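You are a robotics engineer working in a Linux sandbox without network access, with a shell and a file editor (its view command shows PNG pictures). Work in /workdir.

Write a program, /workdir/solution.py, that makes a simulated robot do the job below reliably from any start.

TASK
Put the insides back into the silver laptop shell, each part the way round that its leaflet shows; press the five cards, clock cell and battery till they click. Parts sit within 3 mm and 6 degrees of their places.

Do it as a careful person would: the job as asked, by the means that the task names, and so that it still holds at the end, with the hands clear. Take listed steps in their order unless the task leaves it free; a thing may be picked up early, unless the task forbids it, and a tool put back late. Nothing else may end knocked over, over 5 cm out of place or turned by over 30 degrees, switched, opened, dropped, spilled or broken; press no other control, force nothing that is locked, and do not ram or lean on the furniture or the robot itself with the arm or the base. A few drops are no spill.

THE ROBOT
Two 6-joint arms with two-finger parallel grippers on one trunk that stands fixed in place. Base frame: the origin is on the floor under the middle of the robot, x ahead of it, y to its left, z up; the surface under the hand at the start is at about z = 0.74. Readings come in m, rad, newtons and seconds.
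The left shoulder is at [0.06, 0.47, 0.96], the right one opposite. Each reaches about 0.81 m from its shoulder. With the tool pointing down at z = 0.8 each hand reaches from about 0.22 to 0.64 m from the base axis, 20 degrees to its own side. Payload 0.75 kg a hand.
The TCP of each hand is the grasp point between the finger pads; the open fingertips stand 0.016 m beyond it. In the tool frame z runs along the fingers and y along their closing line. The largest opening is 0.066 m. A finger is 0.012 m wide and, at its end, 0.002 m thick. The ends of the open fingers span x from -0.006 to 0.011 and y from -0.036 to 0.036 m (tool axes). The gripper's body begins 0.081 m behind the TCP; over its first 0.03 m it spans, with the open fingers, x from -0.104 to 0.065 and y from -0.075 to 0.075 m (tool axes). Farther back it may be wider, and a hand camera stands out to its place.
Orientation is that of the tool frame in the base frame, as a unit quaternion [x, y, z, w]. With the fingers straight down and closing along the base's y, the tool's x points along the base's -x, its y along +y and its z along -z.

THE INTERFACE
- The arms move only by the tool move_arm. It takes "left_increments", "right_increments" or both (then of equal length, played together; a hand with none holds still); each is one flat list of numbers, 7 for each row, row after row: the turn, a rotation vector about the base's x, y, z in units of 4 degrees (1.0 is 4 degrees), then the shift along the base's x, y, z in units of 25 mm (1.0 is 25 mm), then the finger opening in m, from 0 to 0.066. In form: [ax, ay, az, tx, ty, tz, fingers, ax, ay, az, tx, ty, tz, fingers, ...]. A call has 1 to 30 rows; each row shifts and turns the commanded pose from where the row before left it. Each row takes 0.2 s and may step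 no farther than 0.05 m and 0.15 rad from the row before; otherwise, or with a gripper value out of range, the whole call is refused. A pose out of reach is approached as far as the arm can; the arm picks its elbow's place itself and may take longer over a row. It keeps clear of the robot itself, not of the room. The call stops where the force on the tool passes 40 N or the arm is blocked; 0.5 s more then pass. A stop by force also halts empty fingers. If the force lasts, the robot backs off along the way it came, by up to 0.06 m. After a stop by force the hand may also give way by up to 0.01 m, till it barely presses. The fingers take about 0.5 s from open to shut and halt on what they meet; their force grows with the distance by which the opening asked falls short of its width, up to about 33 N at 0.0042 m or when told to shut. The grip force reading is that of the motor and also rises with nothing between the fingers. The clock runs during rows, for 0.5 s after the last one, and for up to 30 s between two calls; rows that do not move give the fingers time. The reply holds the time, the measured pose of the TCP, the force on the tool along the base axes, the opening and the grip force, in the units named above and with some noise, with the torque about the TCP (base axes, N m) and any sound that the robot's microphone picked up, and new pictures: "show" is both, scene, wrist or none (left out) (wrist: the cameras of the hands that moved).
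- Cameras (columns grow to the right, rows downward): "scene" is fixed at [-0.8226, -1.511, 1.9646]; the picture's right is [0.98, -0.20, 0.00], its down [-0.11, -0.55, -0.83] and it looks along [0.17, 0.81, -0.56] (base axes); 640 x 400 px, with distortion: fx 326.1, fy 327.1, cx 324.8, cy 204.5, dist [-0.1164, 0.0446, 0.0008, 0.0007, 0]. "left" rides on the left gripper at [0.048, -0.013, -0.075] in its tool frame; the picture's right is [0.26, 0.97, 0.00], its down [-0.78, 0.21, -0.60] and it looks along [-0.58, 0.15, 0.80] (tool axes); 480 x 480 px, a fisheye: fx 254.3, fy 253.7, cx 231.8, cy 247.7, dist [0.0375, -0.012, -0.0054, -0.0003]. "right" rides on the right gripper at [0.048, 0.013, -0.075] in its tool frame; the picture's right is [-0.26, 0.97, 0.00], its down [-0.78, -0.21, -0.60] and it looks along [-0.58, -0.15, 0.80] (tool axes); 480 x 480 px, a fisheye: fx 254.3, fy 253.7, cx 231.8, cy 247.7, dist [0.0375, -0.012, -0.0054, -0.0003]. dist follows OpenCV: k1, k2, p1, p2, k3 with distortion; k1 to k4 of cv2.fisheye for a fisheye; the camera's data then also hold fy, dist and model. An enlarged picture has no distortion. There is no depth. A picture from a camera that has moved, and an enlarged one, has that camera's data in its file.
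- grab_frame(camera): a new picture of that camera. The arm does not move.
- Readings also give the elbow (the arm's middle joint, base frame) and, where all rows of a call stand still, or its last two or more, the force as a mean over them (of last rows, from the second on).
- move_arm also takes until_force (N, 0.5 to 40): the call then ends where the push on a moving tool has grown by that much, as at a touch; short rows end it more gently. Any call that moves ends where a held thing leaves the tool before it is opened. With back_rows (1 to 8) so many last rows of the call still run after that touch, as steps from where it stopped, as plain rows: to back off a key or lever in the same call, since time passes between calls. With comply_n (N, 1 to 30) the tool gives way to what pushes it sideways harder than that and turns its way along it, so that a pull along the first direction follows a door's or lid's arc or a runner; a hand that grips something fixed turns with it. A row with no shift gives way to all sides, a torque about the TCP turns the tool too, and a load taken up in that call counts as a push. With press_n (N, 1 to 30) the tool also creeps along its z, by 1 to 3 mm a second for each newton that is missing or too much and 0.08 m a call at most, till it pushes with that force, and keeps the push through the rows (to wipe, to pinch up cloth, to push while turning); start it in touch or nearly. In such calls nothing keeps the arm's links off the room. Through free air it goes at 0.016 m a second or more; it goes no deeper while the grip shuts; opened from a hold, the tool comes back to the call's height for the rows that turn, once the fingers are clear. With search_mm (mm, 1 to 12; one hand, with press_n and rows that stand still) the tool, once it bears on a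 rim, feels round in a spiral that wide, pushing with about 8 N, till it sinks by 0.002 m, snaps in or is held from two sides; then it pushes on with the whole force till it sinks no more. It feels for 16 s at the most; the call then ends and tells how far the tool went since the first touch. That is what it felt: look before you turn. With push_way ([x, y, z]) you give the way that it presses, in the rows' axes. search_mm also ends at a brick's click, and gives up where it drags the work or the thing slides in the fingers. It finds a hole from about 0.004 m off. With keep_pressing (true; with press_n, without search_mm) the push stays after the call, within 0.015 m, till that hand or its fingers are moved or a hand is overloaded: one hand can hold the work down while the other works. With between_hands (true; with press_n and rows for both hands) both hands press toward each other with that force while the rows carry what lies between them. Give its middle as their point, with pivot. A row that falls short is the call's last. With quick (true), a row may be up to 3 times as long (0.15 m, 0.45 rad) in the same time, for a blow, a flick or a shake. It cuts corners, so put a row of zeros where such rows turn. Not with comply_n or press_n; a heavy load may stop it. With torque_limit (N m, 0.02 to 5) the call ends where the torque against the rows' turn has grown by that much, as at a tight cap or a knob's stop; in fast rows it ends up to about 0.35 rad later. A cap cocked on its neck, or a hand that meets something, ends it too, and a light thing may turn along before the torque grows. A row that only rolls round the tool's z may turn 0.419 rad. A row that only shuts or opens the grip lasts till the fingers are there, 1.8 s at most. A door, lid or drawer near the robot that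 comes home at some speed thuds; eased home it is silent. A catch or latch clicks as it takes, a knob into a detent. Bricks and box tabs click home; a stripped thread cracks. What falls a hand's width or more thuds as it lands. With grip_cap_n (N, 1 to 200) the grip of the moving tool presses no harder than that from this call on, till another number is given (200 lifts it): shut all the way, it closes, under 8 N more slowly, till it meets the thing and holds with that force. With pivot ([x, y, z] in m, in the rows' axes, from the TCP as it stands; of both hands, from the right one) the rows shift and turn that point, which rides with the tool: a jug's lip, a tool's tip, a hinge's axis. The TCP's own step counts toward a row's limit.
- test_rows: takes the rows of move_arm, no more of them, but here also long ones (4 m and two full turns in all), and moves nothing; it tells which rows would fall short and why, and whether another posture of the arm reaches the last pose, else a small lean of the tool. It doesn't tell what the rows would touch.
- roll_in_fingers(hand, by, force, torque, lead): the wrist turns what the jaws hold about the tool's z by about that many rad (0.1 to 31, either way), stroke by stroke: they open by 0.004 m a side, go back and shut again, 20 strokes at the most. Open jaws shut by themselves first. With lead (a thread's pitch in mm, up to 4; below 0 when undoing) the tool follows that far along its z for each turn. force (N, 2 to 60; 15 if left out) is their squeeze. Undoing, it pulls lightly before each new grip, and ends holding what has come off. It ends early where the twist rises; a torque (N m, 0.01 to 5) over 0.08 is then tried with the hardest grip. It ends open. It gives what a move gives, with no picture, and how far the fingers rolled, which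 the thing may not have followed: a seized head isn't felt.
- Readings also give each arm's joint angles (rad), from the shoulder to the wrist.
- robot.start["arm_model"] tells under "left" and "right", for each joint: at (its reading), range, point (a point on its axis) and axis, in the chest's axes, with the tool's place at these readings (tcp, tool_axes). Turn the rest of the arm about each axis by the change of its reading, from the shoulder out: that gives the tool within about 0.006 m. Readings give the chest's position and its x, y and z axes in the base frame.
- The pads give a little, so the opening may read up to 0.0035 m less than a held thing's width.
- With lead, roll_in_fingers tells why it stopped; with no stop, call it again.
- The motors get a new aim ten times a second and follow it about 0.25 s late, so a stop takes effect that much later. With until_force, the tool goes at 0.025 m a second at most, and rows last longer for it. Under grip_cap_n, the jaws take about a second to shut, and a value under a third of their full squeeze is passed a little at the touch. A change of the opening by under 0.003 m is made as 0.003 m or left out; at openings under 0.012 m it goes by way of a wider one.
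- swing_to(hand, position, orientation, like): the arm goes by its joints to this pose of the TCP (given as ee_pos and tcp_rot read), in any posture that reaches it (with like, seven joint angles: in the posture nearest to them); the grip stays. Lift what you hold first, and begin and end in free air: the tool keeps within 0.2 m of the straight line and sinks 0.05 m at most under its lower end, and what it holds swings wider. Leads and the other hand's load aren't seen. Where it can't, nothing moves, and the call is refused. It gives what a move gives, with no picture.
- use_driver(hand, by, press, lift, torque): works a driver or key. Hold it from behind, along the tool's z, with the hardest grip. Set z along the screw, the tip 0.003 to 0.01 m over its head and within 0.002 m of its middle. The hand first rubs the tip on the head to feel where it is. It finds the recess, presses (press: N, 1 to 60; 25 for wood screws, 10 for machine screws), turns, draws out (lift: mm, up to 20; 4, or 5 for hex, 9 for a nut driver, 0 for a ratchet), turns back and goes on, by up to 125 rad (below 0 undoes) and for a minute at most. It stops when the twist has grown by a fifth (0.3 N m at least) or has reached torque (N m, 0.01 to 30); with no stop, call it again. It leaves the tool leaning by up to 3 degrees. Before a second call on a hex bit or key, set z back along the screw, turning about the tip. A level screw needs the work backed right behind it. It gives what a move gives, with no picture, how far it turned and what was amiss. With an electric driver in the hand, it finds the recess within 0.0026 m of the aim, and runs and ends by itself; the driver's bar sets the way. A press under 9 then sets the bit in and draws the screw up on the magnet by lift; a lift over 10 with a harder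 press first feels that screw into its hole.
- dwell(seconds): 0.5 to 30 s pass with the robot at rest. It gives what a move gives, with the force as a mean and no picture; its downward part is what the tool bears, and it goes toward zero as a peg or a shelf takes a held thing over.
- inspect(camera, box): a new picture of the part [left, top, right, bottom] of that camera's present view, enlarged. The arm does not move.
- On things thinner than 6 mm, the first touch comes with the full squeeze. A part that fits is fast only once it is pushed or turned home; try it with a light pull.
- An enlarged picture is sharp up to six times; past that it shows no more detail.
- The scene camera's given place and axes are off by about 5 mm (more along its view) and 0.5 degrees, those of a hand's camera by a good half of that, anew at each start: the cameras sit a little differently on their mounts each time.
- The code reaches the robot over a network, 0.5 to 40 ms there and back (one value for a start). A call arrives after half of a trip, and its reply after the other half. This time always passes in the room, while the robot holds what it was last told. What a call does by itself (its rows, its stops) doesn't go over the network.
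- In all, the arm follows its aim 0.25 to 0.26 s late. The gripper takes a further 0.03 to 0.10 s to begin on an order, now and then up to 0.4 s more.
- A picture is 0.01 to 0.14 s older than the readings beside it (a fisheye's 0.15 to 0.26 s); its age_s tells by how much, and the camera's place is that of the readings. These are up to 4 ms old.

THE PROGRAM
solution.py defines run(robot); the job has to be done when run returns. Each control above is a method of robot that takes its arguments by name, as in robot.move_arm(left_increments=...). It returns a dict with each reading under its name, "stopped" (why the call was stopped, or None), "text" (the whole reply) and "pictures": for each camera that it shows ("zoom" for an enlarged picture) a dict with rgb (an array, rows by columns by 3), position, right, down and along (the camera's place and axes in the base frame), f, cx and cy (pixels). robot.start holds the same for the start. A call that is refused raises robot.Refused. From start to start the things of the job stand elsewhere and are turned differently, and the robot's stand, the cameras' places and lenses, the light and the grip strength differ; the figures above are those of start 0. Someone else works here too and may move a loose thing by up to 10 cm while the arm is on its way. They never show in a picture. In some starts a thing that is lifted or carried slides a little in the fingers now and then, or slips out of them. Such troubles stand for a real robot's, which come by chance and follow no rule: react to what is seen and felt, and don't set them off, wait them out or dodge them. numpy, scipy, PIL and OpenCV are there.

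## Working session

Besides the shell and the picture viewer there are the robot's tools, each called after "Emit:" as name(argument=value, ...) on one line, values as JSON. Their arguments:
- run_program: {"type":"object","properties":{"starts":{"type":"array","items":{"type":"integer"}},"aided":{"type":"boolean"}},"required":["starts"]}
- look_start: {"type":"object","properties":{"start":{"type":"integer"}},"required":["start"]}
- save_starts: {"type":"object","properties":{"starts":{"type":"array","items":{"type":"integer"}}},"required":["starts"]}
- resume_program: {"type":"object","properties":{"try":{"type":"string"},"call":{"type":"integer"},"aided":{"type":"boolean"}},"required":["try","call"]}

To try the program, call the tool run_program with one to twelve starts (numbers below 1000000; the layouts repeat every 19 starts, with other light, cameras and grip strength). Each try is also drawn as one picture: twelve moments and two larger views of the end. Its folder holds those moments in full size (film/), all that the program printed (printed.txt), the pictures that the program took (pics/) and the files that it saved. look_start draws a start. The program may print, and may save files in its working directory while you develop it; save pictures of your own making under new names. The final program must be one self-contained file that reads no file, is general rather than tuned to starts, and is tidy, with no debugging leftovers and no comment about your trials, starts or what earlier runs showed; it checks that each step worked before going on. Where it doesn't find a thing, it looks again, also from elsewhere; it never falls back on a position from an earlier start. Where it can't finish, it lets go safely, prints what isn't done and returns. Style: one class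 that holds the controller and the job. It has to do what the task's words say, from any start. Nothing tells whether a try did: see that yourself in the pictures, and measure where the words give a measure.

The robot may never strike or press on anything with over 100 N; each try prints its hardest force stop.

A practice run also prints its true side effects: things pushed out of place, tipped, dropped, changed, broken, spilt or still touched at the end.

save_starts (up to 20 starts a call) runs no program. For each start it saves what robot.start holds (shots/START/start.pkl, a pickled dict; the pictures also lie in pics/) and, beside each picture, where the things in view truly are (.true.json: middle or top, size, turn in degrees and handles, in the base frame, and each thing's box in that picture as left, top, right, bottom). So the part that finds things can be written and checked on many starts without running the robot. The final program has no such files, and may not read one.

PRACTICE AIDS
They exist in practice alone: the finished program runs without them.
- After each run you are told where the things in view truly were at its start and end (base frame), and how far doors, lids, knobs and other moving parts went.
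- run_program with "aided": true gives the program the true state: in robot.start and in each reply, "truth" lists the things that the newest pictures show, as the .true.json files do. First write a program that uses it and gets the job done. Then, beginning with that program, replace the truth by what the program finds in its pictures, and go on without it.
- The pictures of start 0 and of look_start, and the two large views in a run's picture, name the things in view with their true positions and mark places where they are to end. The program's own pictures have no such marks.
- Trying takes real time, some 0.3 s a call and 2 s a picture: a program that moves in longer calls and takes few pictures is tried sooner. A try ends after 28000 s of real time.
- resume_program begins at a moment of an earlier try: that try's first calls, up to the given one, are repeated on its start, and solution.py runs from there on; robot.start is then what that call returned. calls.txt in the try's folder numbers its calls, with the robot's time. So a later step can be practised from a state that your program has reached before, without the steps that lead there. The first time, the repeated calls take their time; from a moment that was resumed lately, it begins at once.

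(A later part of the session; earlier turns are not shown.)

Emit:
run_program(starts=[38,40,23,26,27,28,29,30,31,32,33,37], aided=true)

```text
start 38: the simulator could not run this start; take another

start 40: the program ran to its end; ended at 3525 s after 1650 calls; force stops 0; side effects: lap drive on the floor; picture: runs/058_start40/film.png
truly, at the start (base frame, m): silver laptop shell middle [0.376, -0.015, 0.749], turned 88.0 degrees; blue main board middle [0.374, 0.28, 0.748], turned -85.0 degrees; black blower middle [0.281, 0.459, 0.745], turned 2.0 degrees; disk caddy middle [0.378, 0.445, 0.745], turned 168.0 degrees; slim disc drive middle [0.313, -0.322, 0.747], turned 19.0 degrees; card reader middle [0.355, -0.456, 0.744], turned 45.0 degrees; small port board middle [0.713, -0.354, 0.744], turned 32.0 degrees; yellow charging jack middle [0.421, -0.291, 0.747], turned 164.0 degrees; small speaker middle [0.716, 0.337, 0.746], turned -43.0 degrees; left lid hinge middle [0.568, 0.166, 0.766], turned 79.0 degrees; small speaker middle [0.728, -0.267, 0.746], turned 179.0 degrees; right lid hinge middle [0.631, 0.091, 0.766], turned 82.0 degrees; copper heat pipe middle [0.55, 0.312, 0.753], turned -95.0 degrees; dual core chip middle [0.585, -0.461, 0.755], turned 1.0 degrees; long battery block middle [0.613, -0.072, 0.749], turned 119.0 degrees; memory card middle [0.583, -0.265, 0.754], turned -89.0 degrees
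truly, at the end (base frame, m): silver laptop shell middle [0.378, -0.009, 0.749], turned 87.0 degrees; blue main board middle [0.403, -0.033, 0.756], turned 87.0 degrees; black blower middle [0.341, -0.137, 0.749], turned 87.0 degrees; disk caddy middle [0.437, -0.155, 0.749], turned 87.0 degrees; slim disc drive middle [0.433, 0.466, 0.064], turned 84.0 degrees; card reader middle [0.474, 0.078, 0.748], turned 87.0 degrees; yellow charging jack middle [0.492, 0.122, 0.751], turned 87.0 degrees; small speaker middle [0.288, 0.117, 0.75], turned -93.0 degrees; left lid hinge middle [0.276, -0.167, 0.776], turned 87.0 degrees; small speaker middle [0.277, -0.127, 0.75], turned -93.0 degrees; right lid hinge middle [0.289, 0.156, 0.776], turned 88.0 degrees; copper heat pipe middle [0.341, -0.12, 0.752], turned 87.0 degrees; dual core chip middle [0.344, -0.066, 0.753], turned 87.0 degrees; long battery block middle [0.283, -0.005, 0.753], turned 87.0 degrees; memory card middle [0.445, 0.015, 0.754], turned 87.0 degrees; storage card middle [0.345, -0.024, 0.754], turned 87.0 degrees
Not done: the drive (it was not found).
t=3525 NOT DONE: [('drive', 'it was not found')]

start 23: the program ran to its end; ended at 2721 s after 1202 calls; force stops 1, the hardest at 47 N; side effects: none; picture: runs/058_start23/film.png
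truly, at the start (base frame, m): silver laptop shell middle [0.372, 0.053, 0.749], turned -86.0 degrees; blue main board middle [0.327, 0.34, 0.748], turned -88.0 degrees; black blower middle [0.228, 0.514, 0.745], turned 88.0 degrees; disk caddy middle [0.333, 0.489, 0.745], turned -39.0 degrees; slim disc drive middle [0.292, -0.242, 0.747], turned 158.0 degrees; card reader middle [0.296, -0.39, 0.744], turned -55.0 degrees; small port board middle [0.214, -0.365, 0.744], turned 109.0 degrees; yellow charging jack middle [0.497, -0.449, 0.747], turned -163.0 degrees; small speaker middle [0.587, 0.279, 0.746], turned -63.0 degrees; left lid hinge middle [0.501, 0.562, 0.766], turned -170.0 degrees; small speaker middle [0.664, -0.336, 0.746], turned -178.0 degrees; right lid hinge middle [0.577, 0.181, 0.766], turned 161.0 degrees; copper heat pipe middle [0.631, 0.397, 0.746], turned 12.0 degrees; dual core chip middle [0.547, -0.38, 0.755], turned 1.0 degrees; long battery block middle [0.579, 0.022, 0.749], turned 104.0 degrees; memory card middle [0.542, -0.184, 0.754], turned -89.0 degrees
truly, at the end (base frame, m): silver laptop shell middle [0.372, 0.057, 0.749], turned -87.0 degrees; blue main board middle [0.346, 0.078, 0.756], turned -87.0 degrees; black blower middle [0.396, 0.186, 0.749], turned -87.0 degrees; disk caddy middle [0.297, 0.195, 0.749], turned -87.0 degrees; slim disc drive middle [0.382, -0.063, 0.751], turned -87.0 degrees; card reader middle [0.286, -0.041, 0.748], turned -86.0 degrees; small port board middle [0.291, -0.112, 0.748], turned -87.0 degrees; yellow charging jack middle [0.273, -0.086, 0.751], turned -87.0 degrees; small speaker middle [0.461, 0.185, 0.75], turned -86.0 degrees; left lid hinge middle [0.459, 0.223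, 0.776], turned -87.0 degrees; small speaker middle [0.476, -0.059, 0.75], turned 93.0 degrees; right lid hinge middle [0.478, -0.098, 0.776], turned -86.0 degrees; copper heat pipe middle [0.397, 0.17, 0.752], turned -87.0 degrees; long battery block middle [0.467, 0.063, 0.753], turned -87.0 degrees; memory card middle [0.308, 0.026, 0.754], turned -87.0 degrees; memory card middle [0.396, 0.031, 0.754], turned -87.0 degrees
t=2722 NOT DONE: []

start 26: the simulator could not run this start; take another

start 27: the simulator could not run this start; take another

start 28: the program ran to its end; ended at 3127 s after 1429 calls; force stops 0; side effects: none; picture: runs/058_start28/film.png
truly, at the start (base frame, m): silver laptop shell middle [0.421, 0.04, 0.749], turned -89.0 degrees; blue main board middle [0.354, 0.369, 0.748], turned -95.0 degrees; black blower middle [0.329, 0.545, 0.745], turned -86.0 degrees; disk caddy middle [0.444, 0.527, 0.745], turned 101.0 degrees; slim disc drive middle [0.316, -0.251, 0.747], turned 165.0 degrees; card reader middle [0.396, -0.404, 0.744], turned -58.0 degrees; small port board middle [0.292, -0.381, 0.744], turned -64.0 degrees; yellow charging jack middle [0.268, -0.084, 0.747], turned -32.0 degrees; small speaker middle [0.712, 0.35, 0.746], turned 12.0 degrees; small speaker middle [0.605, -0.086, 0.746], turned -115.0 degrees; right lid hinge middle [0.694, 0.422, 0.766], turned 77.0 degrees; copper heat pipe middle [0.586, 0.324, 0.751], turned -59.0 degrees; long battery block middle [0.628, 0.073, 0.749], turned -88.0 degrees; memory card middle [0.677, -0.226, 0.754], turned -96.0 degrees; memory card middle [0.67, -0.291, 0.754], turned 84.0 degrees; storage card middle [0.668, -0.354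, 0.754], turned -96.0 degrees
truly, at the end (base frame, m): silver laptop shell middle [0.421, 0.062, 0.749], turned -92.0 degrees; blue main board middle [0.396, 0.085, 0.756], turned -92.0 degrees; black blower middle [0.457, 0.188, 0.749], turned -92.0 degrees; disk caddy middle [0.36, 0.207, 0.749], turned -92.0 degrees; slim disc drive middle [0.418, -0.059, 0.751], turned -92.0 degrees; card reader middle [0.325, -0.027, 0.748], turned -92.0 degrees; small port board middle [0.323, -0.099, 0.748], turned -92.0 degrees; yellow charging jack middle [0.308, -0.07, 0.751], turned -92.0 degrees; small speaker middle [0.521, 0.181, 0.75], turned 88.0 degrees; left lid hinge middle [0.522, 0.22, 0.776], turned -91.0 degrees; small speaker middle [0.512, -0.064, 0.75], turned -92.0 degrees; right lid hinge middle [0.511, -0.102, 0.776], turned -92.0 degrees; copper heat pipe middle [0.456, 0.172, 0.752], turned -92.0 degrees; long battery block middle [0.516, 0.059, 0.753], turned -92.0 degrees; memory card middle [0.354, 0.037, 0.754], turned -93.0 degrees; memory card middle [0.442, 0.034, 0.754], turned -92.0 degrees
t=3127 NOT DONE: []

start 29: the program ran to its end; ended at 2495 s after 1207 calls; force stops 0; side effects: none; picture: runs/058_start29/film.png
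truly, at the start (base frame, m): silver laptop shell middle [0.323, 0.045, 0.749], turned -95.0 degrees; blue main board middle [0.254, 0.346, 0.748], turned -86.0 degrees; black blower middle [0.209, 0.503, 0.745], turned 177.0 degrees; disk caddy middle [0.327, 0.493, 0.745], turned -87.0 degrees; slim disc drive middle [0.248, -0.274, 0.747], turned -86.0 degrees; card reader middle [0.274, -0.461, 0.744], turned 43.0 degrees; small port board middle [0.255, -0.379, 0.744], turned 66.0 degrees; yellow charging jack middle [0.205, -0.433, 0.747], turned -80.0 degrees; small speaker middle [0.568, 0.222, 0.746], turned -153.0 degrees; left lid hinge middle [0.531, 0.556, 0.766], turned -1.0 degrees; small speaker middle [0.692, -0.332, 0.746], turned -95.0 degrees; right lid hinge middle [0.551, 0.454, 0.766], turned -70.0 degrees; copper heat pipe middle [0.641, 0.343, 0.743], turned -164.0 degrees; dual core chip middle [0.486, -0.405, 0.755], turned 5.0 degrees; long battery block middle [0.548, 0.079, 0.749], turned -79.0 degrees; memory card middle [0.467, -0.21, 0.754], turned -85.0 degrees
truly, at the end (base frame, m): silver laptop shell middle [0.324, 0.044, 0.749], turned -95.0 degrees; blue main board middle [0.301, 0.069, 0.756], turned -95.0 degrees; black blower middle [0.366, 0.169, 0.749], turned -94.0 degrees; disk caddy middle [0.269, 0.192, 0.749], turned -95.0 degrees; slim disc drive middle [0.316, -0.077, 0.751], turned -94.0 degrees; small port board middle [0.219, -0.112, 0.748], turned -95.0 degrees; small speaker middle [0.43, 0.158, 0.75], turned -95.0 degrees; small speaker middle [0.409, -0.086, 0.75], turned -95.0 degrees; right lid hinge middle [0.407, -0.124, 0.776], turned -95.0 degrees; copper heat pipe middle [0.364, 0.153, 0.752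], turned -94.0 degrees; dual core chip middle [0.361, 0.099, 0.753], turned -95.0 degrees; long battery block middle [0.418, 0.036, 0.753], turned -95.0 degrees; memory card middle [0.344, 0.015, 0.754], turned -95.0 degrees; memory card middle [0.256, 0.023, 0.754], turned -95.0 degrees; storage card middle [0.357, 0.057, 0.754], turned -95.0 degrees; radio card middle [0.288, 0.111, 0.754], turned -95.0 degrees
t=2495 NOT DONE: []

start 30: the simulator could not run this start; take another

start 31: the program ran to its end; ended at 3588 s after 1801 calls; force stops 0; side effects: none; picture: runs/058_start31/film.png
truly, at the start (base frame, m): silver laptop shell middle [0.365, 0.135, 0.749], turned -92.0 degrees; blue main board middle [0.318, 0.458, 0.748], turned -88.0 degrees; black blower middle [0.26, 0.629, 0.745], turned 154.0 degrees; disk caddy middle [0.387, 0.587, 0.745], turned -87.0 degrees; slim disc drive middle [0.308, -0.149, 0.747], turned -88.0 degrees; card reader middle [0.279, -0.319, 0.744], turned -26.0 degrees; small port board middle [0.355, -0.264, 0.744], turned -4.0 degrees; yellow charging jack middle [0.287, -0.258, 0.747], turned -112.0 degrees; small speaker middle [0.653, 0.409, 0.746], turned 156.0 degrees; left lid hinge middle [0.592, 0.369, 0.766], turned 158.0 degrees; small speaker middle [0.548, -0.061, 0.746], turned -109.0 degrees; right lid hinge middle [0.66, 0.518, 0.766], turned 15.0 degrees; copper heat pipe middle [0.503, 0.52, 0.753], turned -88.0 degrees; dual core chip middle [0.54, -0.337, 0.755], turned 2.0 degrees; long battery block middle [0.603, 0.161, 0.749], turned -96.0 degrees; memory card middle [0.533, -0.141, 0.754], turned -88.0 degrees
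truly, at the end (base frame, m): silver laptop shell middle [0.338, 0.341, 0.749], turned -96.0 degrees; blue main board middle [0.316, 0.366, 0.756], turned -96.0 degrees; black blower middle [0.383, 0.465, 0.749], turned -96.0 degrees; disk caddy middle [0.287, 0.49, 0.749], turned -96.0 degrees; slim disc drive middle [0.326, 0.208, 0.753], turned -96.0 degrees; card reader middle [0.237, 0.259, 0.748], turned -96.0 degrees; small port board middle [0.229, 0.188, 0.748], turned -96.0 degrees; yellow charging jack middle [0.217, 0.217, 0.752], turned 84.0 degrees; small speaker middle [0.447, 0.452, 0.75], turned -96.0 degrees; left lid hinge middle [0.451, 0.491, 0.776], turned -96.0 degrees; small speaker middle [0.42, 0.209, 0.75], turned -96.0 degrees; right lid hinge middle [0.416, 0.171, 0.776], turned -96.0 degrees; copper heat pipe middle [0.382, 0.448, 0.752], turned -96.0 degrees; dual core chip middle [0.376, 0.395, 0.753], turned -96.0 degrees; long battery block middle [0.433, 0.331, 0.753], turned -96.0 degrees; memory card middle [0.358, 0.312, 0.754], turned -96.0 degrees
WATCHDOG
t=3588 NOT DONE: [('cell', 'it was not found'), ('drive', 'it would not go into its place')]

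start 32: the program did not end by itself; ended at 169 s after 81 calls; force stops 0; side effects: none; picture: runs/058_start32/film.png
truly, at the start (base frame, m): silver laptop shell middle [0.365, 0.094, 0.749], turned -93.0 degrees; blue main board middle [0.365, 0.398, 0.748], turned -88.0 degrees; black blower middle [0.231, 0.606, 0.745], turned -101.0 degrees; disk caddy middle [0.369, 0.551, 0.745], turned -86.0 degrees; slim disc drive middle [0.289, -0.22, 0.747], turned -109.0 degrees; card reader middle [0.255, -0.388, 0.744], turned -39.0 degrees; small port board middle [0.342, -0.373, 0.744], turned -101.0 degrees; yellow charging jack middle [0.622, -0.404, 0.747], turned 106.0 degrees; small speaker middle [0.539, 0.168, 0.746], turned 3.0 degrees; left lid hinge middle [0.724, 0.393, 0.766], turned -167.0 degrees; small speaker middle [0.539, -0.073, 0.746], turned -25.0 degrees; right lid hinge middle [0.576, 0.264, 0.766], turned 90.0 degrees; copper heat pipe middle [0.524, 0.461, 0.753], turned -87.0 degrees; dual core chip middle [0.525, -0.386, 0.755], turned -3.0 degrees; long battery block middle [0.614, 0.081, 0.749], turned -95.0 degrees; memory card middle [0.534, -0.19, 0.754], turned -93.0 degrees
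truly, at the end (base frame, m): silver laptop shell middle [0.365, 0.094, 0.749], turned -93.0 degrees; blue main board middle [0.365, 0.398, 0.748], turned -88.0 degrees; black blower middle [0.231, 0.606, 0.745], turned -101.0 degrees; disk caddy middle [0.369, 0.551, 0.745], turned -86.0 degrees; slim disc drive middle [0.289, -0.22, 0.747], turned -109.0 degrees; card reader middle [0.255, -0.388, 0.744], turned -39.0 degrees; small port board middle [0.342, -0.373, 0.744], turned -101.0 degrees; yellow charging jack middle [0.622, -0.404, 0.747], turned 106.0 degrees; small speaker middle [0.539, 0.168, 0.746], turned 3.0 degrees; left lid hinge middle [0.724, 0.393, 0.766], turned -167.0 degrees; small speaker middle [0.539, -0.073, 0.746], turned -25.0 degrees; right lid hinge middle [0.576, 0.264, 0.766], turned 90.0 degrees; copper heat pipe middle [0.524, 0.461, 0.753], turned -87.0 degrees; dual core chip middle [0.525, -0.386, 0.755], turned -3.0 degrees; long battery block middle [0.614, 0.081, 0.749], turned -95.0 degrees; memory card middle [0.534, -0.19, 0.754], turned -93.0 degrees

start 33: the program ran to its end; ended at 2616 s after 1142 calls; force stops 0; side effects: none; picture: runs/058_start33/film.png
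truly, at the start (base frame, m): silver laptop shell middle [0.432, -0.032, 0.749], turned -90.0 degrees; blue main board middle [0.322, 0.279, 0.748], turned -89.0 degrees; black blower middle [0.233, 0.424, 0.745], turned 159.0 degrees; disk caddy middle [0.351, 0.476, 0.745], turned 139.0 degrees; slim disc drive middle [0.321, -0.359, 0.747], turned -88.0 degrees; card reader middle [0.287, -0.474, 0.744], turned -90.0 degrees; small port board middle [0.22, -0.419, 0.744], turned 177.0 degrees; yellow charging jack middle [0.446, -0.522, 0.747], turned 15.0 degrees; small speaker middle [0.702, 0.376, 0.746], turned -73.0 degrees; left lid hinge middle [0.617, 0.198, 0.766], turned 89.0 degrees; small speaker middle [0.609, -0.274, 0.746], turned -174.0 degrees; right lid hinge middle [0.609, 0.399, 0.766], turned -106.0 degrees; copper heat pipe middle [0.576, 0.288, 0.751], turned 169.0 degrees; dual core chip middle [0.531, -0.458, 0.755], turned 0.0 degrees; long battery block middle [0.609, -0.012, 0.749], turned 81.0 degrees; memory card middle [0.531, -0.262, 0.754], turned -90.0 degrees
truly, at the end (base frame, m): silver laptop shell middle [0.434, -0.03, 0.749], turned -91.0 degrees; blue main board middle [0.409, -0.008, 0.756], turned -91.0 degrees; black blower middle [0.467, 0.097, 0.749], turned -90.0 degrees; disk caddy middle [0.369, 0.113, 0.749], turned -91.0 degrees; slim disc drive middle [0.436, -0.151, 0.751], turned -91.0 degrees; card reader middle [0.342, -0.121, 0.748], turned -91.0 degrees; small port board middle [0.341, -0.193, 0.748], turned -91.0 degrees; yellow charging jack middle [0.325, -0.166, 0.751], turned -91.0 degrees; small speaker middle [0.532, 0.092, 0.75], turned -90.0 degrees; left lid hinge middle [0.532, 0.13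, 0.776], turned -91.0 degrees; small speaker middle [0.529, -0.153, 0.75], turned 89.0 degrees; right lid hinge middle [0.53, -0.191, 0.776], turned -90.0 degrees; copper heat pipe middle [0.467, 0.081, 0.752], turned -91.0 degrees; dual core chip middle [0.467, 0.027, 0.753], turned -91.0 degrees; long battery block middle [0.529, -0.031, 0.753], turned -91.0 degrees; memory card middle [0.456, -0.058, 0.754], turned -90.0 degrees
t=2616 NOT DONE: []

start 37: the program ran to its end; ended at 3060 s after 1382 calls; force stops 0; side effects: none; picture: runs/058_start37/film.png
truly, at the start (base frame, m): silver laptop shell middle [0.437, -0.008, 0.749], turned -89.0 degrees; blue main board middle [0.41, 0.281, 0.748], turned -86.0 degrees; black blower middle [0.341, 0.518, 0.745], turned 134.0 degrees; disk caddy middle [0.439, 0.417, 0.745], turned -80.0 degrees; slim disc drive middle [0.342, -0.308, 0.747], turned -80.0 degrees; card reader middle [0.307, -0.44, 0.744], turned -84.0 degrees; small port board middle [0.411, -0.436, 0.744], turned -38.0 degrees; yellow charging jack middle [0.362, -0.505, 0.747], turned 8.0 degrees; small speaker middle [0.649, 0.149, 0.746], turned -56.0 degrees; left lid hinge middle [0.602, 0.208, 0.766], turned -180.0 degrees; small speaker middle [0.695, -0.305, 0.746], turned 38.0 degrees; right lid hinge middle [0.759, 0.328, 0.766], turned 139.0 degrees; copper heat pipe middle [0.644, 0.371, 0.747], turned 119.0 degrees; dual core chip middle [0.607, -0.451, 0.755], turned 8.0 degrees; long battery block middle [0.639, -0.086, 0.749], turned -71.0 degrees; memory card middle [0.581, -0.257, 0.754], turned -82.0 degrees
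truly, at the end (base frame, m): silver laptop shell middle [0.438, -0.007, 0.749], turned -90.0 degrees; blue main board middle [0.413, 0.015, 0.756], turned -90.0 degrees; black blower middle [0.47, 0.12, 0.749], turned -90.0 degrees; disk caddy middle [0.373, 0.136, 0.749], turned -90.0 degrees; slim disc drive middle [0.439, -0.128, 0.751], turned -91.0 degrees; card reader middle [0.345, -0.099, 0.748], turned -90.0 degrees; small port board middle [0.345, -0.171, 0.748], turned -90.0 degrees; yellow charging jack middle [0.329, -0.143, 0.751], turned -90.0 degrees; small speaker middle [0.535, 0.114, 0.75], turned -90.0 degrees; left lid hinge middle [0.526, 0.267, 0.756], turned 122.0 degrees; small speaker middle [0.533, -0.13, 0.75], turned -90.0 degrees; right lid hinge middle [0.532, -0.169, 0.776], turned -91.0 degrees; copper heat pipe middle [0.47, 0.104, 0.752], turned -91.0 degrees; long battery block middle [0.533, -0.008, 0.753], turned -90.0 degrees; memory card middle [0.372, -0.034, 0.754], turned -90.0 degrees; memory card middle [0.46, -0.035, 0.754], turned -90.0 degrees
Not done: the hinge (it was not found).
t=3060 NOT DONE: [('hinge', 'it was not found')]
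```

```bash
cd /workdir; ls runs | grep 058; cat runs/058_start32/printed.txt | tail; tail -5 runs/058_start32/log.txt; tail -3 runs/058_start32/calls.txt | cut -c1-300; cat dev/lg.sh dev/s.sh
```

```text
058_start23
058_start26
058_start27
058_start28
058_start29
058_start30
058_start31
058_start32
058_start33
058_start37
058_start38
058_start40
81  > spot board
81  > spot battery
81  > spot drive
81  > spot pipe
81  > spot caddy
79 166.4 s inspect
80 168.9 s move_arm
81 168.9 s inspect
# condensed log
grep -v -e '  fit ' -e '   lower' -e '   hop' -e ' > pick' -e ' > insert' -e '> spot' -e pinch -e STATE -e follow_shell -e 'put_down' -e 'heard: snap' -e 'SETBACK' "/workdir/runs/$1/log.txt" | grep -v -P 'route \S+ c[0-4]\.\d .*lean\S+ $' | awk '{k=$0; sub(/^[0-9]+/,"",k); gsub(/[0-9]/,"",k); if(k!=l || $0!~/TEXT/) print; l=k}' | cut -c1-${2:-130}
# detail of a stretch of a log: s.sh RUN FROM TO [width]
awk -v a=$2 -v b=$3 '$1>=a && $1<=b' /workdir/runs/$1/log.txt | grep -v -e 'fit .* q0\.[0-3]' | awk '{k=$0; sub(/\[.*/,"",k); sub(/q[0-9.]+ n[0-9]+/,"",k); if(k!=l) print; l=k}' | cut -c1-${4:-130}
```

```bash
cd /workdir; for r in 40 31 37 23 28 29 33; do echo "=== $r"; grep -n -e SETBACK -e STOPPED -e LETGO -e 'inspect.*False' -e 'press.*False' runs/058_start$r/log.txt | cut -c1-170 | grep -v 'SETBACK in register' | head -70; done
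```

```text
=== 40
348:649    STOPPED stopped in row 4 (left hand): the held thing left the tool; the commanded pose is now the measured one
552:903   SETBACK in pick the fingers missed it
553:903 LETGO RuntimeError: the fingers missed it
587:909   SETBACK in pick it has moved
588:909 LETGO RuntimeError: it has moved
625:916   SETBACK in pick it has moved
626:916 LETGO RuntimeError: it has moved
712:964   SETBACK in locate it was not found
713:964 LETGO RuntimeError: it was not found
1010:1320   SETBACK in insert it is not in the fingers as it should be
1011:1320 LETGO RuntimeError: it is not in the fingers as it should be
1127:1481   SETBACK in locate it was not found
1128:1481 LETGO RuntimeError: it was not found
1206:1601   SETBACK in locate it was not found
1207:1601 LETGO RuntimeError: it was not found
1279:1648 LETGO NoneType: None
=== 31
231:431    STOPPED stopped in row 15 (right hand): the held thing left the tool; the commanded pose is now the measured one
232:431   SETBACK in insert it slipped out of the fingers
233:431 LETGO RuntimeError: it slipped out of the fingers
253:454    STOPPED stopped in row 15 (right hand): the held thing left the tool; the commanded pose is now the measured one
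254:454   SETBACK in insert it slipped out of the fingers
255:454 LETGO RuntimeError: it slipped out of the fingers
301:529   SETBACK in pick it has moved
302:529 LETGO RuntimeError: it has moved
332:579   SETBACK in locate it was not found
333:579 LETGO RuntimeError: it was not found
346:595    STOPPED stopped in row 26 (right hand): the held thing left the tool; the commanded pose is now the measured one
347:595   SETBACK in put_down it slipped out of the fingers
348:595 LETGO RuntimeError: it slipped out of the fingers
605:998    inspect drive False [-17.8 0.2 0.3 | 1.8 0.1 0.2][-17.8 0.2 0.3 | 1.8 0.1 0.2]
614:1009    inspect drive False [-13.0 -0.0 0.5 | 2.0 0.1 0.5][-13.0 -0.0 0.5 | 2.0 0.1 0.5]
623:1019    inspect drive False [-13.1 -0.3 0.7 | 2.2 0.3 0.5][-13.1 -0.3 0.7 | 2.2 0.3 0.5]
632:1028    inspect drive False [-13.0 -0.4 0.5 | 2.2 0.3 0.5][-13.0 -0.4 0.5 | 2.2 0.3 0.5]
641:1037    inspect drive False [-13.0 -0.4 0.3 | 2.2 0.1 0.5][-13.0 -0.4 0.3 | 2.2 0.1 0.5]
650:1046    inspect drive False [-13.1 -0.5 0.7 | 2.3 0.5 0.5][-13.1 -0.5 0.7 | 2.3 0.5 0.5]
659:1055    inspect drive False [-13.2 -0.5 0.8 | 2.2 0.5 0.5][-13.2 -0.5 0.8 | 2.2 0.5 0.5]
668:1064    inspect drive False [-13.0 -0.5 0.5 | 2.3 0.3 0.5][-13.0 -0.5 0.5 | 2.3 0.3 0.5]
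677:1073    inspect drive False [-13.0 -0.5 0.4 | 2.2 0.3 0.5][-13.0 -0.5 0.4 | 2.2 0.3 0.5]
686:1082    inspect drive False [-13.1 -0.5 0.4 | 2.2 0.0 0.5][-13.1 -0.5 0.4 | 2.2 0.0 0.5]
695:1091    inspect drive False [-13.1 -0.5 0.5 | 2.2 0.3 0.5][-13.1 -0.5 0.5 | 2.2 0.3 0.5]
704:1100    inspect drive False [-13.0 -0.5 0.5 | 2.2 0.3 0.5][-13.0 -0.5 0.5 | 2.2 0.3 0.5]
713:1110    inspect drive False [-13.0 -0.5 0.4 | 2.2 0.3 0.5][-13.0 -0.5 0.4 | 2.2 0.3 0.5]
722:1119    inspect drive False [-13.0 -0.5 0.3 | 2.2 0.3 0.5][-13.0 -0.5 0.3 | 2.2 0.3 0.5]
731:1128    inspect drive False [-13.1 -0.6 0.4 | 2.0 0.3 0.4][-13.1 -0.6 0.4 | 2.0 0.3 0.4]
740:1137    inspect drive False [-13.1 -0.5 0.4 | 2.2 0.0 0.4][-13.1 -0.5 0.4 | 2.2 0.0 0.4]
749:1147    inspect drive False [-13.1 -0.6 0.4 | 2.2 0.1 0.4][-13.1 -0.6 0.4 | 2.2 0.1 0.4]
758:1156    inspect drive False [-13.0 -0.6 0.4 | 2.2 0.3 0.5][-13.0 -0.6 0.4 | 2.2 0.3 0.5]
767:1169    inspect drive False [-12.9 -0.3 0.2 | 2.0 0.2 0.4][-12.9 -0.3 0.2 | 2.0 0.2 0.4]
776:1181    inspect drive False [-12.9 -0.4 0.2 | 1.9 0.2 0.4][-12.9 -0.4 0.2 | 1.9 0.2 0.4]
785:1192    inspect drive False [-12.9 -0.4 0.1 | 1.8 0.2 0.4][-12.9 -0.4 0.1 | 1.8 0.2 0.4]
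794:1201    inspect drive False [-13.2 -0.1 0.1 | 1.7 0.3 0.0][-13.2 -0.1 0.1 | 1.7 0.3 0.0]
803:1210    inspect drive False [-13.1 0.1 0.3 | 1.9 0.2 0.1][-13.1 0.1 0.3 | 1.9 0.2 0.1]
812:1219    inspect drive False [-13.3 0.1 0.2 | 1.7 0.2 0.2][-13.3 0.1 0.2 | 1.7 0.2 0.2]
822:1228    inspect drive False [-13.3 0.1 0.5 | 1.8 0.1 0.3][-13.3 0.1 0.5 | 1.8 0.1 0.3]
831:1237    inspect drive False [-13.1 0.2 0.3 | 1.9 0.2 0.3][-13.1 0.2 0.3 | 1.9 0.2 0.3]
840:1246    inspect drive False [-13.1 0.3 0.4 | 1.7 0.2 0.3][-13.1 0.3 0.4 | 1.7 0.2 0.3]
850:1255    inspect drive False [-13.1 0.2 0.3 | 1.7 0.3 0.4][-13.1 0.2 0.3 | 1.7 0.3 0.4]
859:1264    inspect drive False [-13.0 0.2 0.4 | 1.7 0.2 0.2][-13.0 0.2 0.4 | 1.7 0.2 0.2]
868:1273    inspect drive False [-13.0 0.4 0.4 | 1.7 0.0 0.4][-13.0 0.4 0.4 | 1.7 0.0 0.4]
1198:1703   SETBACK in locate it was not found
1199:1703 LETGO RuntimeError: it was not found
1210:1714    inspect drive False [-13.0 0.3 0.4 | 1.7 -0.2 0.3][-13.0 0.3 0.4 | 1.7 -0.2 0.3]
1219:1723    inspect drive False [-13.1 0.2 0.4 | 1.7 0.1 0.3][-13.1 0.2 0.4 | 1.7 0.1 0.3]
1228:1735    inspect drive False [-13.0 0.1 0.5 | 1.8 0.2 0.4][-13.0 0.1 0.5 | 1.8 0.2 0.4]
1237:1744    inspect drive False [-13.0 0.0 0.4 | 1.8 -0.2 0.4][-13.0 0.0 0.4 | 1.8 -0.2 0.4]
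1246:1753    inspect drive False [-13.0 -0.0 0.3 | 2.3 0.4 0.4][-13.0 -0.0 0.3 | 2.3 0.4 0.4]
1255:1762    inspect drive False [-13.0 0.1 0.5 | 1.9 0.3 0.4][-13.0 0.1 0.5 | 1.9 0.3 0.4]
1264:1771    inspect drive False [-12.9 0.1 0.3 | 1.8 0.2 0.4][-12.9 0.1 0.3 | 1.8 0.2 0.4]
1273:1781    inspect drive False [-12.9 0.0 0.4 | 1.8 0.2 0.4][-12.9 0.0 0.4 | 1.8 0.2 0.4]
1282:1790    inspect drive False [-12.9 0.0 0.4 | 1.8 0.1 0.4][-12.9 0.0 0.4 | 1.8 0.1 0.4]
1291:1799    inspect drive False [-13.0 0.0 0.5 | 1.8 0.1 0.4][-13.0 0.0 0.5 | 1.8 0.1 0.4]
=== 37
330:596    STOPPED stopped in row 4 (right hand): the held thing left the tool; the commanded pose is now the measured one
452:756    inspect drive False [-32.3 -0.2 -0.9 | 0.5 -0.2 -0.3][-32.3 -0.2 -0.9 | 0.5 -0.2 -0.3]
538:899   SETBACK in make_room there is no way to bring it to its place
539:899 LETGO RuntimeError: there is no way to bring it to its place
546:903   SETBACK in make_room there is no way to bring it to its place
547:903 LETGO RuntimeError: there is no way to bring it to its place
554:907   SETBACK in make_room there is no way to bring it to its place
555:907 LETGO RuntimeError: there is no way to bring it to its place
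562:911   SETBACK in make_room there is no way to bring it to its place
563:911 LETGO RuntimeError: there is no way to bring it to its place
570:915   SETBACK in make_room there is no way to bring it to its place
571:915 LETGO RuntimeError: there is no way to bring it to its place
578:919   SETBACK in make_room there is no way to bring it to its place
579:919 LETGO RuntimeError: there is no way to bring it to its place
659:961   SETBACK in inspect the shell is not where it was
660:961 LETGO RuntimeError: the shell is not where it was
669:967   SETBACK in inspect the shell is not where it was
912:1241   SETBACK in inspect the shell is not where it was
934:1252    inspect hinge False [-0.2 0.4 -2.4 | -2.6 -2.6 -0.5][-0.4 0.3 0.0 | -0.0 0.0 0.1]
970:1334   SETBACK in locate it was not found
971:1334 LETGO RuntimeError: it was not found
1032:1380 LETGO NoneType: None
=== 23
270:535    STOPPED stopped in row 4 (right hand): the held thing left the tool; the commanded pose is now the measured one
397:771    STOPPED stopped in row 8 (right hand): the force on the tool passed its limit at 47 N (the readings are from after the stop); the commanded pose is now the mea
458:829    inspect drive False [-12.8 -0.3 -0.8 | 0.0 0.2 -0.2][-12.8 -0.3 -0.8 | 0.0 0.2 -0.2]
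470:841    inspect drive False [-2.8 -0.6 -0.3 | 0.0 -0.3 -0.0][-2.8 -0.6 -0.3 | 0.0 -0.3 -0.0]
816:1199 LETGO NoneType: None
=== 28
564:889    inspect drive False [-10.0 0.3 -0.7 | -0.2 0.1 -0.4][-10.0 0.3 -0.7 | -0.2 0.1 -0.4]
599:940   SETBACK in insert the shell is not where it was
600:940 LETGO RuntimeError: the shell is not where it was
990:1427 LETGO NoneType: None
=== 29
72:156   SETBACK in pick it has moved
73:156 LETGO RuntimeError: it has moved
93:180   SETBACK in insert it is not in the fingers as it should be
94:180 LETGO RuntimeError: it is not in the fingers as it should be
234:412    STOPPED stopped in row 4 (right hand): the held thing left the tool; the commanded pose is now the measured one
235:412 LETGO RuntimeError: it slipped out of the fingers
518:910    inspect drive False [-18.1 -0.1 -1.1 | -0.0 0.2 0.0][-18.1 -0.1 -1.1 | -0.0 0.2 0.0]
840:1186   SETBACK in inspect the shell is not where it was
866:1204 LETGO NoneType: None
=== 33
443:780    inspect drive False [-16.5 -0.2 -0.9 | 0.2 0.1 -0.3][-16.5 -0.2 -0.9 | 0.2 0.1 -0.3]
681:1022   SETBACK in inspect the shell is not where it was
682:1022 LETGO RuntimeError: the shell is not where it was
695:1029   SETBACK in inspect the shell is not where it was
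845:1140 LETGO NoneType: None
```

```bash
cd /workdir; for r in 26 27 30 38 32; do echo "== $r"; ls runs/058_start$r | head -8; ls runs/058_start$r | wc -l; tail -2 runs/058_start$r/log.txt 2>/dev/null| cut -c1-150; tail -2 runs/058_start$r/calls.txt 2>/dev/null; cat runs/058_start$r/printed.txt 2>/dev/null | tail -5; ls -la --time-style=full-iso runs/058_start$r | sort -k7 | tail -2; done; free -g; df -h /workdir | tail -1; du -sh runs; grep STATE runs/058_start23/log.txt | tail -1
```

```text
== 26
V0080.pkl
log.txt
pics
printed.txt
solution.py
5
80  > spot speaker
80  > spot radio
-rw-r--r--  1 agent agent 16603894 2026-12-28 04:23:24.389212917 +0000 V0080.pkl
-rw-r--r--  1 agent agent      325 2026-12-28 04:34:01.089236188 +0000 log.txt
== 27
V0080.pkl
log.txt
pics
printed.txt
solution.py
5
80  > spot speaker
80  > spot radio
-rw-r--r--  1 agent agent 16603894 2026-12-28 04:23:24.581212924 +0000 V0080.pkl
-rw-r--r--  1 agent agent      325 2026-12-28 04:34:00.833236178 +0000 log.txt
== 30
V0080.pkl
log.txt
pics
printed.txt
solution.py
5
80  > spot cell
80  > spot jack
-rw-r--r--  1 agent agent 16603783 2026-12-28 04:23:19.017212720 +0000 V0080.pkl
-rw-r--r--  1 agent agent      374 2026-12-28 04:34:01.729236211 +0000 log.txt
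== 38
V0081.pkl
log.txt
pics
printed.txt
solution.py
5
81  > spot speaker
81  > spot radio
-rw-r--r--  1 agent agent 16603894 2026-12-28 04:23:18.725212710 +0000 V0081.pkl
-rw-r--r--  1 agent agent      325 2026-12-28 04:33:52.489235873 +0000 log.txt
== 32
V0081.pkl
calls.txt
film
film.png
log.txt
pics
printed.txt
solution.py
8
81  > spot pipe
81  > spot caddy
80 168.9 s move_arm
81 168.9 s inspect
drwxr-xr-x  2 agent agent     4096 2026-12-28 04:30:09.981227741 +0000 film
drwxr-xr-x  4 agent agent     4096 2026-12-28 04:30:10.901227774 +0000 .
               total        used        free      shared  buff/cache   available
Mem:               3           0           2           0           1           3
Swap:              0           0           0
/dev/vda        252G   26G   56G  32% /
24G	runs
1202 STATE end t=2722 cpu=223
```

```bash
cd /workdir; cat src/n_look.py src/o_find.py
```

```text
    # Looking.

    def lens(self, hand, picture):
        """The pose of a picture's camera relative to the fingertips, before calibration."""
        axes = np.transpose([picture['right'], picture['down'], picture['along']])
        return pose(LENS[hand], forward(hand, self.joints(hand))[0][:3, :3].T @ axes)

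    def snapshot(self, hand, point, size):
        """An enlarged view round a point from where the hand is now."""
        (focal, centre, lens), tip = self.optics[hand], self.tip(hand)
        ray = apply(inverse(tip @ self.mount[hand] @ lens), point)
        half = np.clip(focal * np.arctan(size / 2 / norm(ray)), 45, 200)
        middle = centre + unit(ray[:2]) * focal * np.arctan2(norm(ray[:2]), ray[2])
        middle = np.clip(middle, half, 480 - half)
        picture = self.robot.inspect(camera=hand, box=[int(edge) for edge in (*(middle - half), *(middle + half))])['pictures']['zoom']
        joints, given = self.joints(hand), self.lens(hand, picture)
        view = make_view(picture, tip @ self.mount[hand] @ given, self.light[hand])
        vars(view).update(hand=hand, joints=joints, given=given, point=point, size=size)
        self.light[hand] = view.light
        return hide(view, fingers(tip, self.reading[hand + '_finger_gap'], self.blur[hand]))

    def look(self, point, size, hands=HANDS, distance=.12, wish=None, tilt=.15):
        """Moves a hand's camera over a point and takes a view. `wish` is a heading, from straight out, and a lean."""
        options, floor = [], max(self.table + .058, self.ceiling(point, .16) - .015)
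        for hand in hands:
            outward = np.arctan2(*(point - SHOULDER[hand])[1::-1])
            wished = tool_axes(outward + wish[0] * DEG, wish[1] * DEG) if wish else None
            for heading in outward + np.radians([0, 35, -35, 70, -70, 105, -105, 140, -140]):
                for lean in np.radians([-20, -8, 5, 18, 30, 42]):
                    axes = tool_axes(heading, lean)
                    ray = axes @ (-np.sin(tilt), 0, np.cos(tilt))
                    tip = point - axes @ LENS[hand] - ray * max(distance, size * .9)
                    tip = pose(tip + ray / ray[2] * max(0, floor - tip[2]), axes)
                    if self.allowed(hand, tip, .05) and not self.brushes(hand, tip[None])[0]:
                        travel = norm(self.solve(hand, tip) - self.joints(hand))
                        options.append((norm(turn_vector(axes @ wished.T)) if wish else np.arccos(-ray[2]) + .1 * travel, hand, tip))
        if not options:
            raise RuntimeError('no place to look from')
        _, hand, tip = min(options, key=lambda option: option[0])
        self.travel(hand, tip, wait=3, opening=WIDEST)
        return self.snapshot(hand, point, size)

    def find_shell(self, hand):
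        """A first view of the whole shell, and the shell's pose in it."""
        for x, y in ((.39, .04), (.45, -.1), (.45, .18), (.3, 0)):
            point = np.array([x, y, self.table + .006])
            view = self.look(point, .42, [hand], tilt=.1)
            fits = [fit(SHAPES['shell'], flat(x, y, self.table, yaw + half), [view], [.02] * 3 + [.06] * 3, .025)
                    for _, x, y, yaw in search('shell', survey(view, point, .33, .003), 3) for half in (0, np.pi)]
            best = max(fits, key=lambda found: found.quality * found.count)
            if best.quality > .65 and best.count > 120:
                return view, best
        raise RuntimeError('the shell was not found')

    def calibrate(self):
        """Finds the shell, the joints' offsets and the cameras' mounts from views of the shell in many postures."""
        sightings, errors = [], np.zeros(30)
        for hand in HANDS:
            sightings.append(self.find_shell(hand))
            origin = self.shell.pose if hand != HANDS[0] else flat(*sightings[0][1].pose[:2, 3], TABLE, yaw_of(sightings[0][1].pose))
            errors = self.adjust(sightings, errors * (np.arange(30) < 24), origin)
            marks = apply(self.shell.pose, LANDMARKS)
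            marks = marks[np.argsort(norm(marks - SHOULDER[hand]))]
            for mark, wish in zip(marks[[1, 0, 2, 3, 0, 1, 0, 4, 2]], POSTURES):
                view = self.look(mark, .16, [hand], wish=wish)
                found = fit(SHAPES['shell'], self.shell.pose, [view], [.005] * 3 + [.02] * 3, 3 * MM + 2.5 * self.blur[hand])
                if found.quality > .65 and found.count > 80:
                    sightings.append((view, found))
                    errors = self.adjust(sightings, errors, origin)
                    self.blur[hand] = max(.5 * MM, .65 * self.blur[hand])
            if self.blur[hand] > .6 * MM:
                raise RuntimeError('the %s arm could not be calibrated' % hand)

    def adjust(self, sightings, errors, origin):
        """Solves for both arms' joint offsets and camera mounts and for the shell's shift from `origin`."""
        measured = []
        for view, found in sightings:
            camera = inverse(found.pose) @ view.camera
            focus = pose(camera[:3, 3] - camera[:3, 2] * camera[2, 3] / camera[2, 2])
            lever = np.eye(6)
            lever[:3, 3:] = np.cross(focus[:3, 3], np.eye(3))
            spread = lever @ np.linalg.inv(found.information + np.eye(6)) @ lever.T + np.diag([.3 * MM] * 3 + [.0015] * 3) ** 2
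            measured.append((view, inverse(camera) @ focus, inverse(focus), np.linalg.inv(np.linalg.cholesky(spread))))

        def unpack(values, hand):
            first, place = 12 * HANDS.index(hand), pose(LENS[hand])
            return values[first:first + 6], nudged(place, values[first + 6:first + 12]) @ inverse(place)

        def misses(values):
            arms, shell = {hand: unpack(values, hand) for hand in HANDS}, inverse(nudged(origin, values[24:]))
            return np.concatenate([values / ERROR_SPREAD] + [
                weight @ difference(back @ shell @ forward(view.hand, view.joints + arms[view.hand][0])[0] @ TIP
                                    @ arms[view.hand][1] @ view.given @ focus, np.eye(4))
                for view, focus, back, weight in measured])

        errors = least_squares(misses, errors, loss='soft_l1', f_scale=2, x_scale=.001, ftol=1e-4).x
        for hand in HANDS:
            self.offsets[hand], self.mount[hand] = unpack(errors, hand)
        self.shell.pose = nudged(origin, errors[24:])
        self.table = self.shell.pose[2, 3]
        return errors

    # Finding the parts.

    def things(self, *without):
        """Everything that is known to lie on the table."""
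        without = [*without, *(hold.part for hold in self.held.values() if hold)]
        return [thing for thing in (self.shell, *self.parts, *self.clutter)
                if thing.pose is not None and all(thing is not other for other in without)]

    def assembly(self, base, without=None):
        """A thing and all the parts that it holds."""
        return [base] + join(self.assembly(part, without) for part in self.parts
                             if part.base is base and part.placed and part is not without)

    def masked(self, views, part, *others):
        """The views without what stands higher than a part, and without the brackets that could be taken for its edges."""
        top = self.middle(part)[2] + MM
        bodies = [apply(thing.pose, corners([solid])) for thing in self.things(part, *others, *self.clutter)
                  for solid in thing.solids[thing.kind in ('shell', 'board'):]
                  if thing.pose[2, 3] + solid.high > top or thing is self.shell and solid.colour == part.solids[0].colour]
        return [hide(view, bodies) for view in views]

    def recognise(self, kind, guess, views, error, method=fit):
        """The best fit of a kind of part near a guess, whichever way round it lies."""
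        uneven = clearance(apply(guess, corners(SHAPES[kind]))[None] - UP * .03, [self.shell, *self.clutter])[0] < .003
        doubt, fits = doubts(kind, error, .004, .1 if kind == 'pipe' or uneven and FALLEN.get(kind, kind) in self.dropped else .03, .1), []
        for name in [name for name in FALLEN if FALLEN[name] == FALLEN.get(kind)] or [kind]:
            length, width, _ = np.ptp(corners(SHAPES[name]), axis=0)
            alike = name in EQUAL_TURNS or name in FALLEN or 'upright' in name
            for yaw in range(0, 180 if alike else 360, 90 if abs(length - width) < .0045 and 'cell' not in name else 180):
                fits.append(method(SHAPES[name], guess @ flat(0, 0, 0, yaw * DEG), views, doubt, error))
                fits[-1].kind = name
        return max(fits, key=lambda found: found.quality + .02 * (found is fits[0]))

    def spot(self, part, views):
        """Seeks a part in wide views, passing over the places where other parts are known to be.
        The cell is too small there for its edges to be fitted, and goes by its colours alone."""
        candidates = [(*candidate, view) for view in views for candidate in search(part.kind, view.plan)]
        alike = PINCHES if part.kind in FALLEN else THIN if part.kind in THIN else [part.kind]
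        error = .003 if part.kind in FALLEN else .005
        others, tiny = [other for other in self.things(part) if other.kind in alike], 'cell' in part.kind
        tried, best, beyond = [other.pose[:2, 3] for other in others], None, .06 if part.pose is None else .14
        for score, x, y, yaw, view in sorted(candidates, key=lambda candidate: -candidate[0]):
            if score < .27 or best and score < best.score or len(tried) > len(others) + 5:
                break
            if any(norm(spot - (x, y)) < .02 for spot in tried) or cv2.pointPolygonTest(self.mat, (x, y), True) < -beyond:
                continue
            tried.append(np.array([x, y]))
            point, eye = np.array([x, y, view.point[2]]), view.camera[:3, 3]
            near = sorted((other for other in views if np.abs(project(other, point) - 240).max() < 220),
                          key=lambda other: unit(point - other.camera[:3, 3])[2])[:3]
            under = self.surface(point, part)
            for z in (self.table + PEDESTAL, under) if part.kind in THIN and under > self.table else (under,):
                guess = flat(*(eye + (point - eye) * (eye[2] - z - part.solids[0].high) / (eye[2] - point[2]))[:2], z, yaw)
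                found = SimpleNamespace(pose=guess, quality=1) if tiny else self.recognise(part.kind, guess, near, error)
                found.score = score * min(1, found.quality / .75)
                if found.quality > .45 and (not best or (found.score, found.quality) > (best.score, best.quality)):
                    best = found
        if best and best.score > (.6 if tiny else .27 if best.quality > .8 else .36):
            part.pose = best.pose
            return True
        return False

    def surface(self, point, *without):
        """The height of whatever lies under a point."""
        heights = self.table + np.arange(0, .03, .001)
        free = clearance(np.array([[(*point[:2], z)] for z in heights]), self.things(*without)) > 0
        return heights[np.argmax(free)]

    def overview(self, x, y, size=.38):
        view = self.look(np.array([x, y, self.table + .008]), size, [HANDS[int(y < 0)]], tilt=0)
        view.plan = survey(view, view.point, size / 2, .001)
        discount(view.plan, view.camera[:3, 3], self.assembly(self.shell) + self.bare)
        return view

    def sweep(self):
        """Looks over the whole table and finds the parts that are not in their places."""
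        views = [self.overview(x, y * side) for side in SIDES for x, y in SWEEP]
        self.chart(views)
        loose = [(part, part.pose) for part in self.parts if not part.placed and not part.lying]
        for part, _ in loose:
            part.pose = None
        for part, before in sorted(loose, key=lambda pair: -self.span(pair[0])):
            if not self.spot(part, views):
                part.pose = before
        return views

    def chart(self, views):
        """Finds the mat, the pink pads and the leaflet."""
        step, origin = .004, np.array([.1, -.8])
        shares, total = np.zeros((2, 400, 400)), np.full((400, 400), 1e-9)
        for view in views:
            plan = survey(view, np.array([.9, 0, self.table]), .8, step)
            ground = np.dstack([*np.meshgrid(*(origin[:, None] + np.arange(400) * step)), np.full((400, 400), self.table)])
            weight = plan.seen * unit(ground - view.camera[:3, 3])[..., 2] ** 16
            shares += weight * [plan.likeness['mat'], plan.likeness['pink']]
            total += weight

        def patches(mask, size):
            mask = cv2.morphologyEx(np.uint8(mask), cv2.MORPH_OPEN, np.ones((size, size)))
            outlines = cv2.findContours(mask, cv2.RETR_EXTERNAL, cv2.CHAIN_APPROX_SIMPLE)[0]
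            return [origin + outline[:, 0] * step for outline in outlines if cv2.contourArea(outline) > 200]

        def thing(kind, outline, slabs):
            outline = cv2.convexHull(np.float32(outline))[:, 0] / MM
            solids = join(prism(outline + (back, 0), 0, high, 'white') for back, high in slabs)
            return SimpleNamespace(kind=kind, solids=solids, pose=flat(0, 0, self.table))

        mat, pink = shares / total > .35
        self.mat = cv2.convexHull(np.float32(np.vstack(patches(mat, 7))))
        self.bare = [SimpleNamespace(solids=box(500, side * 200, 800, 400, 0, 0, 'slate'), pose=flat(0, edge, self.table))
                     for side, edge in zip(SIDES, (self.mat[..., 1].min(), self.mat[..., 1].max()))]
        inside = cv2.fillConvexPoly(np.zeros((400, 400), np.uint8), np.int32((self.mat - origin) / step), 1) > 0
        pink = cv2.morphologyEx(np.uint8(pink & inside), cv2.MORPH_CLOSE, np.ones((5, 5))) > 0
        high = PEDESTAL / MM if all(part.placed for part in self.parts if part.kind in THIN) else 5.5
        self.clutter = [thing('pad', cv2.boxPoints(cv2.minAreaRect(np.float32(outline))), [(0, high)]) for outline in patches(pink, 3)]
        self.clutter += [thing('leaflet', outline, [(.3 * high - 12, high) for high in range(40, 360, 40)])
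                         for outline in patches(inside & ~mat & ~pink & (total > 1e-6), 17) if outline[:, 0].min() > .6]
```

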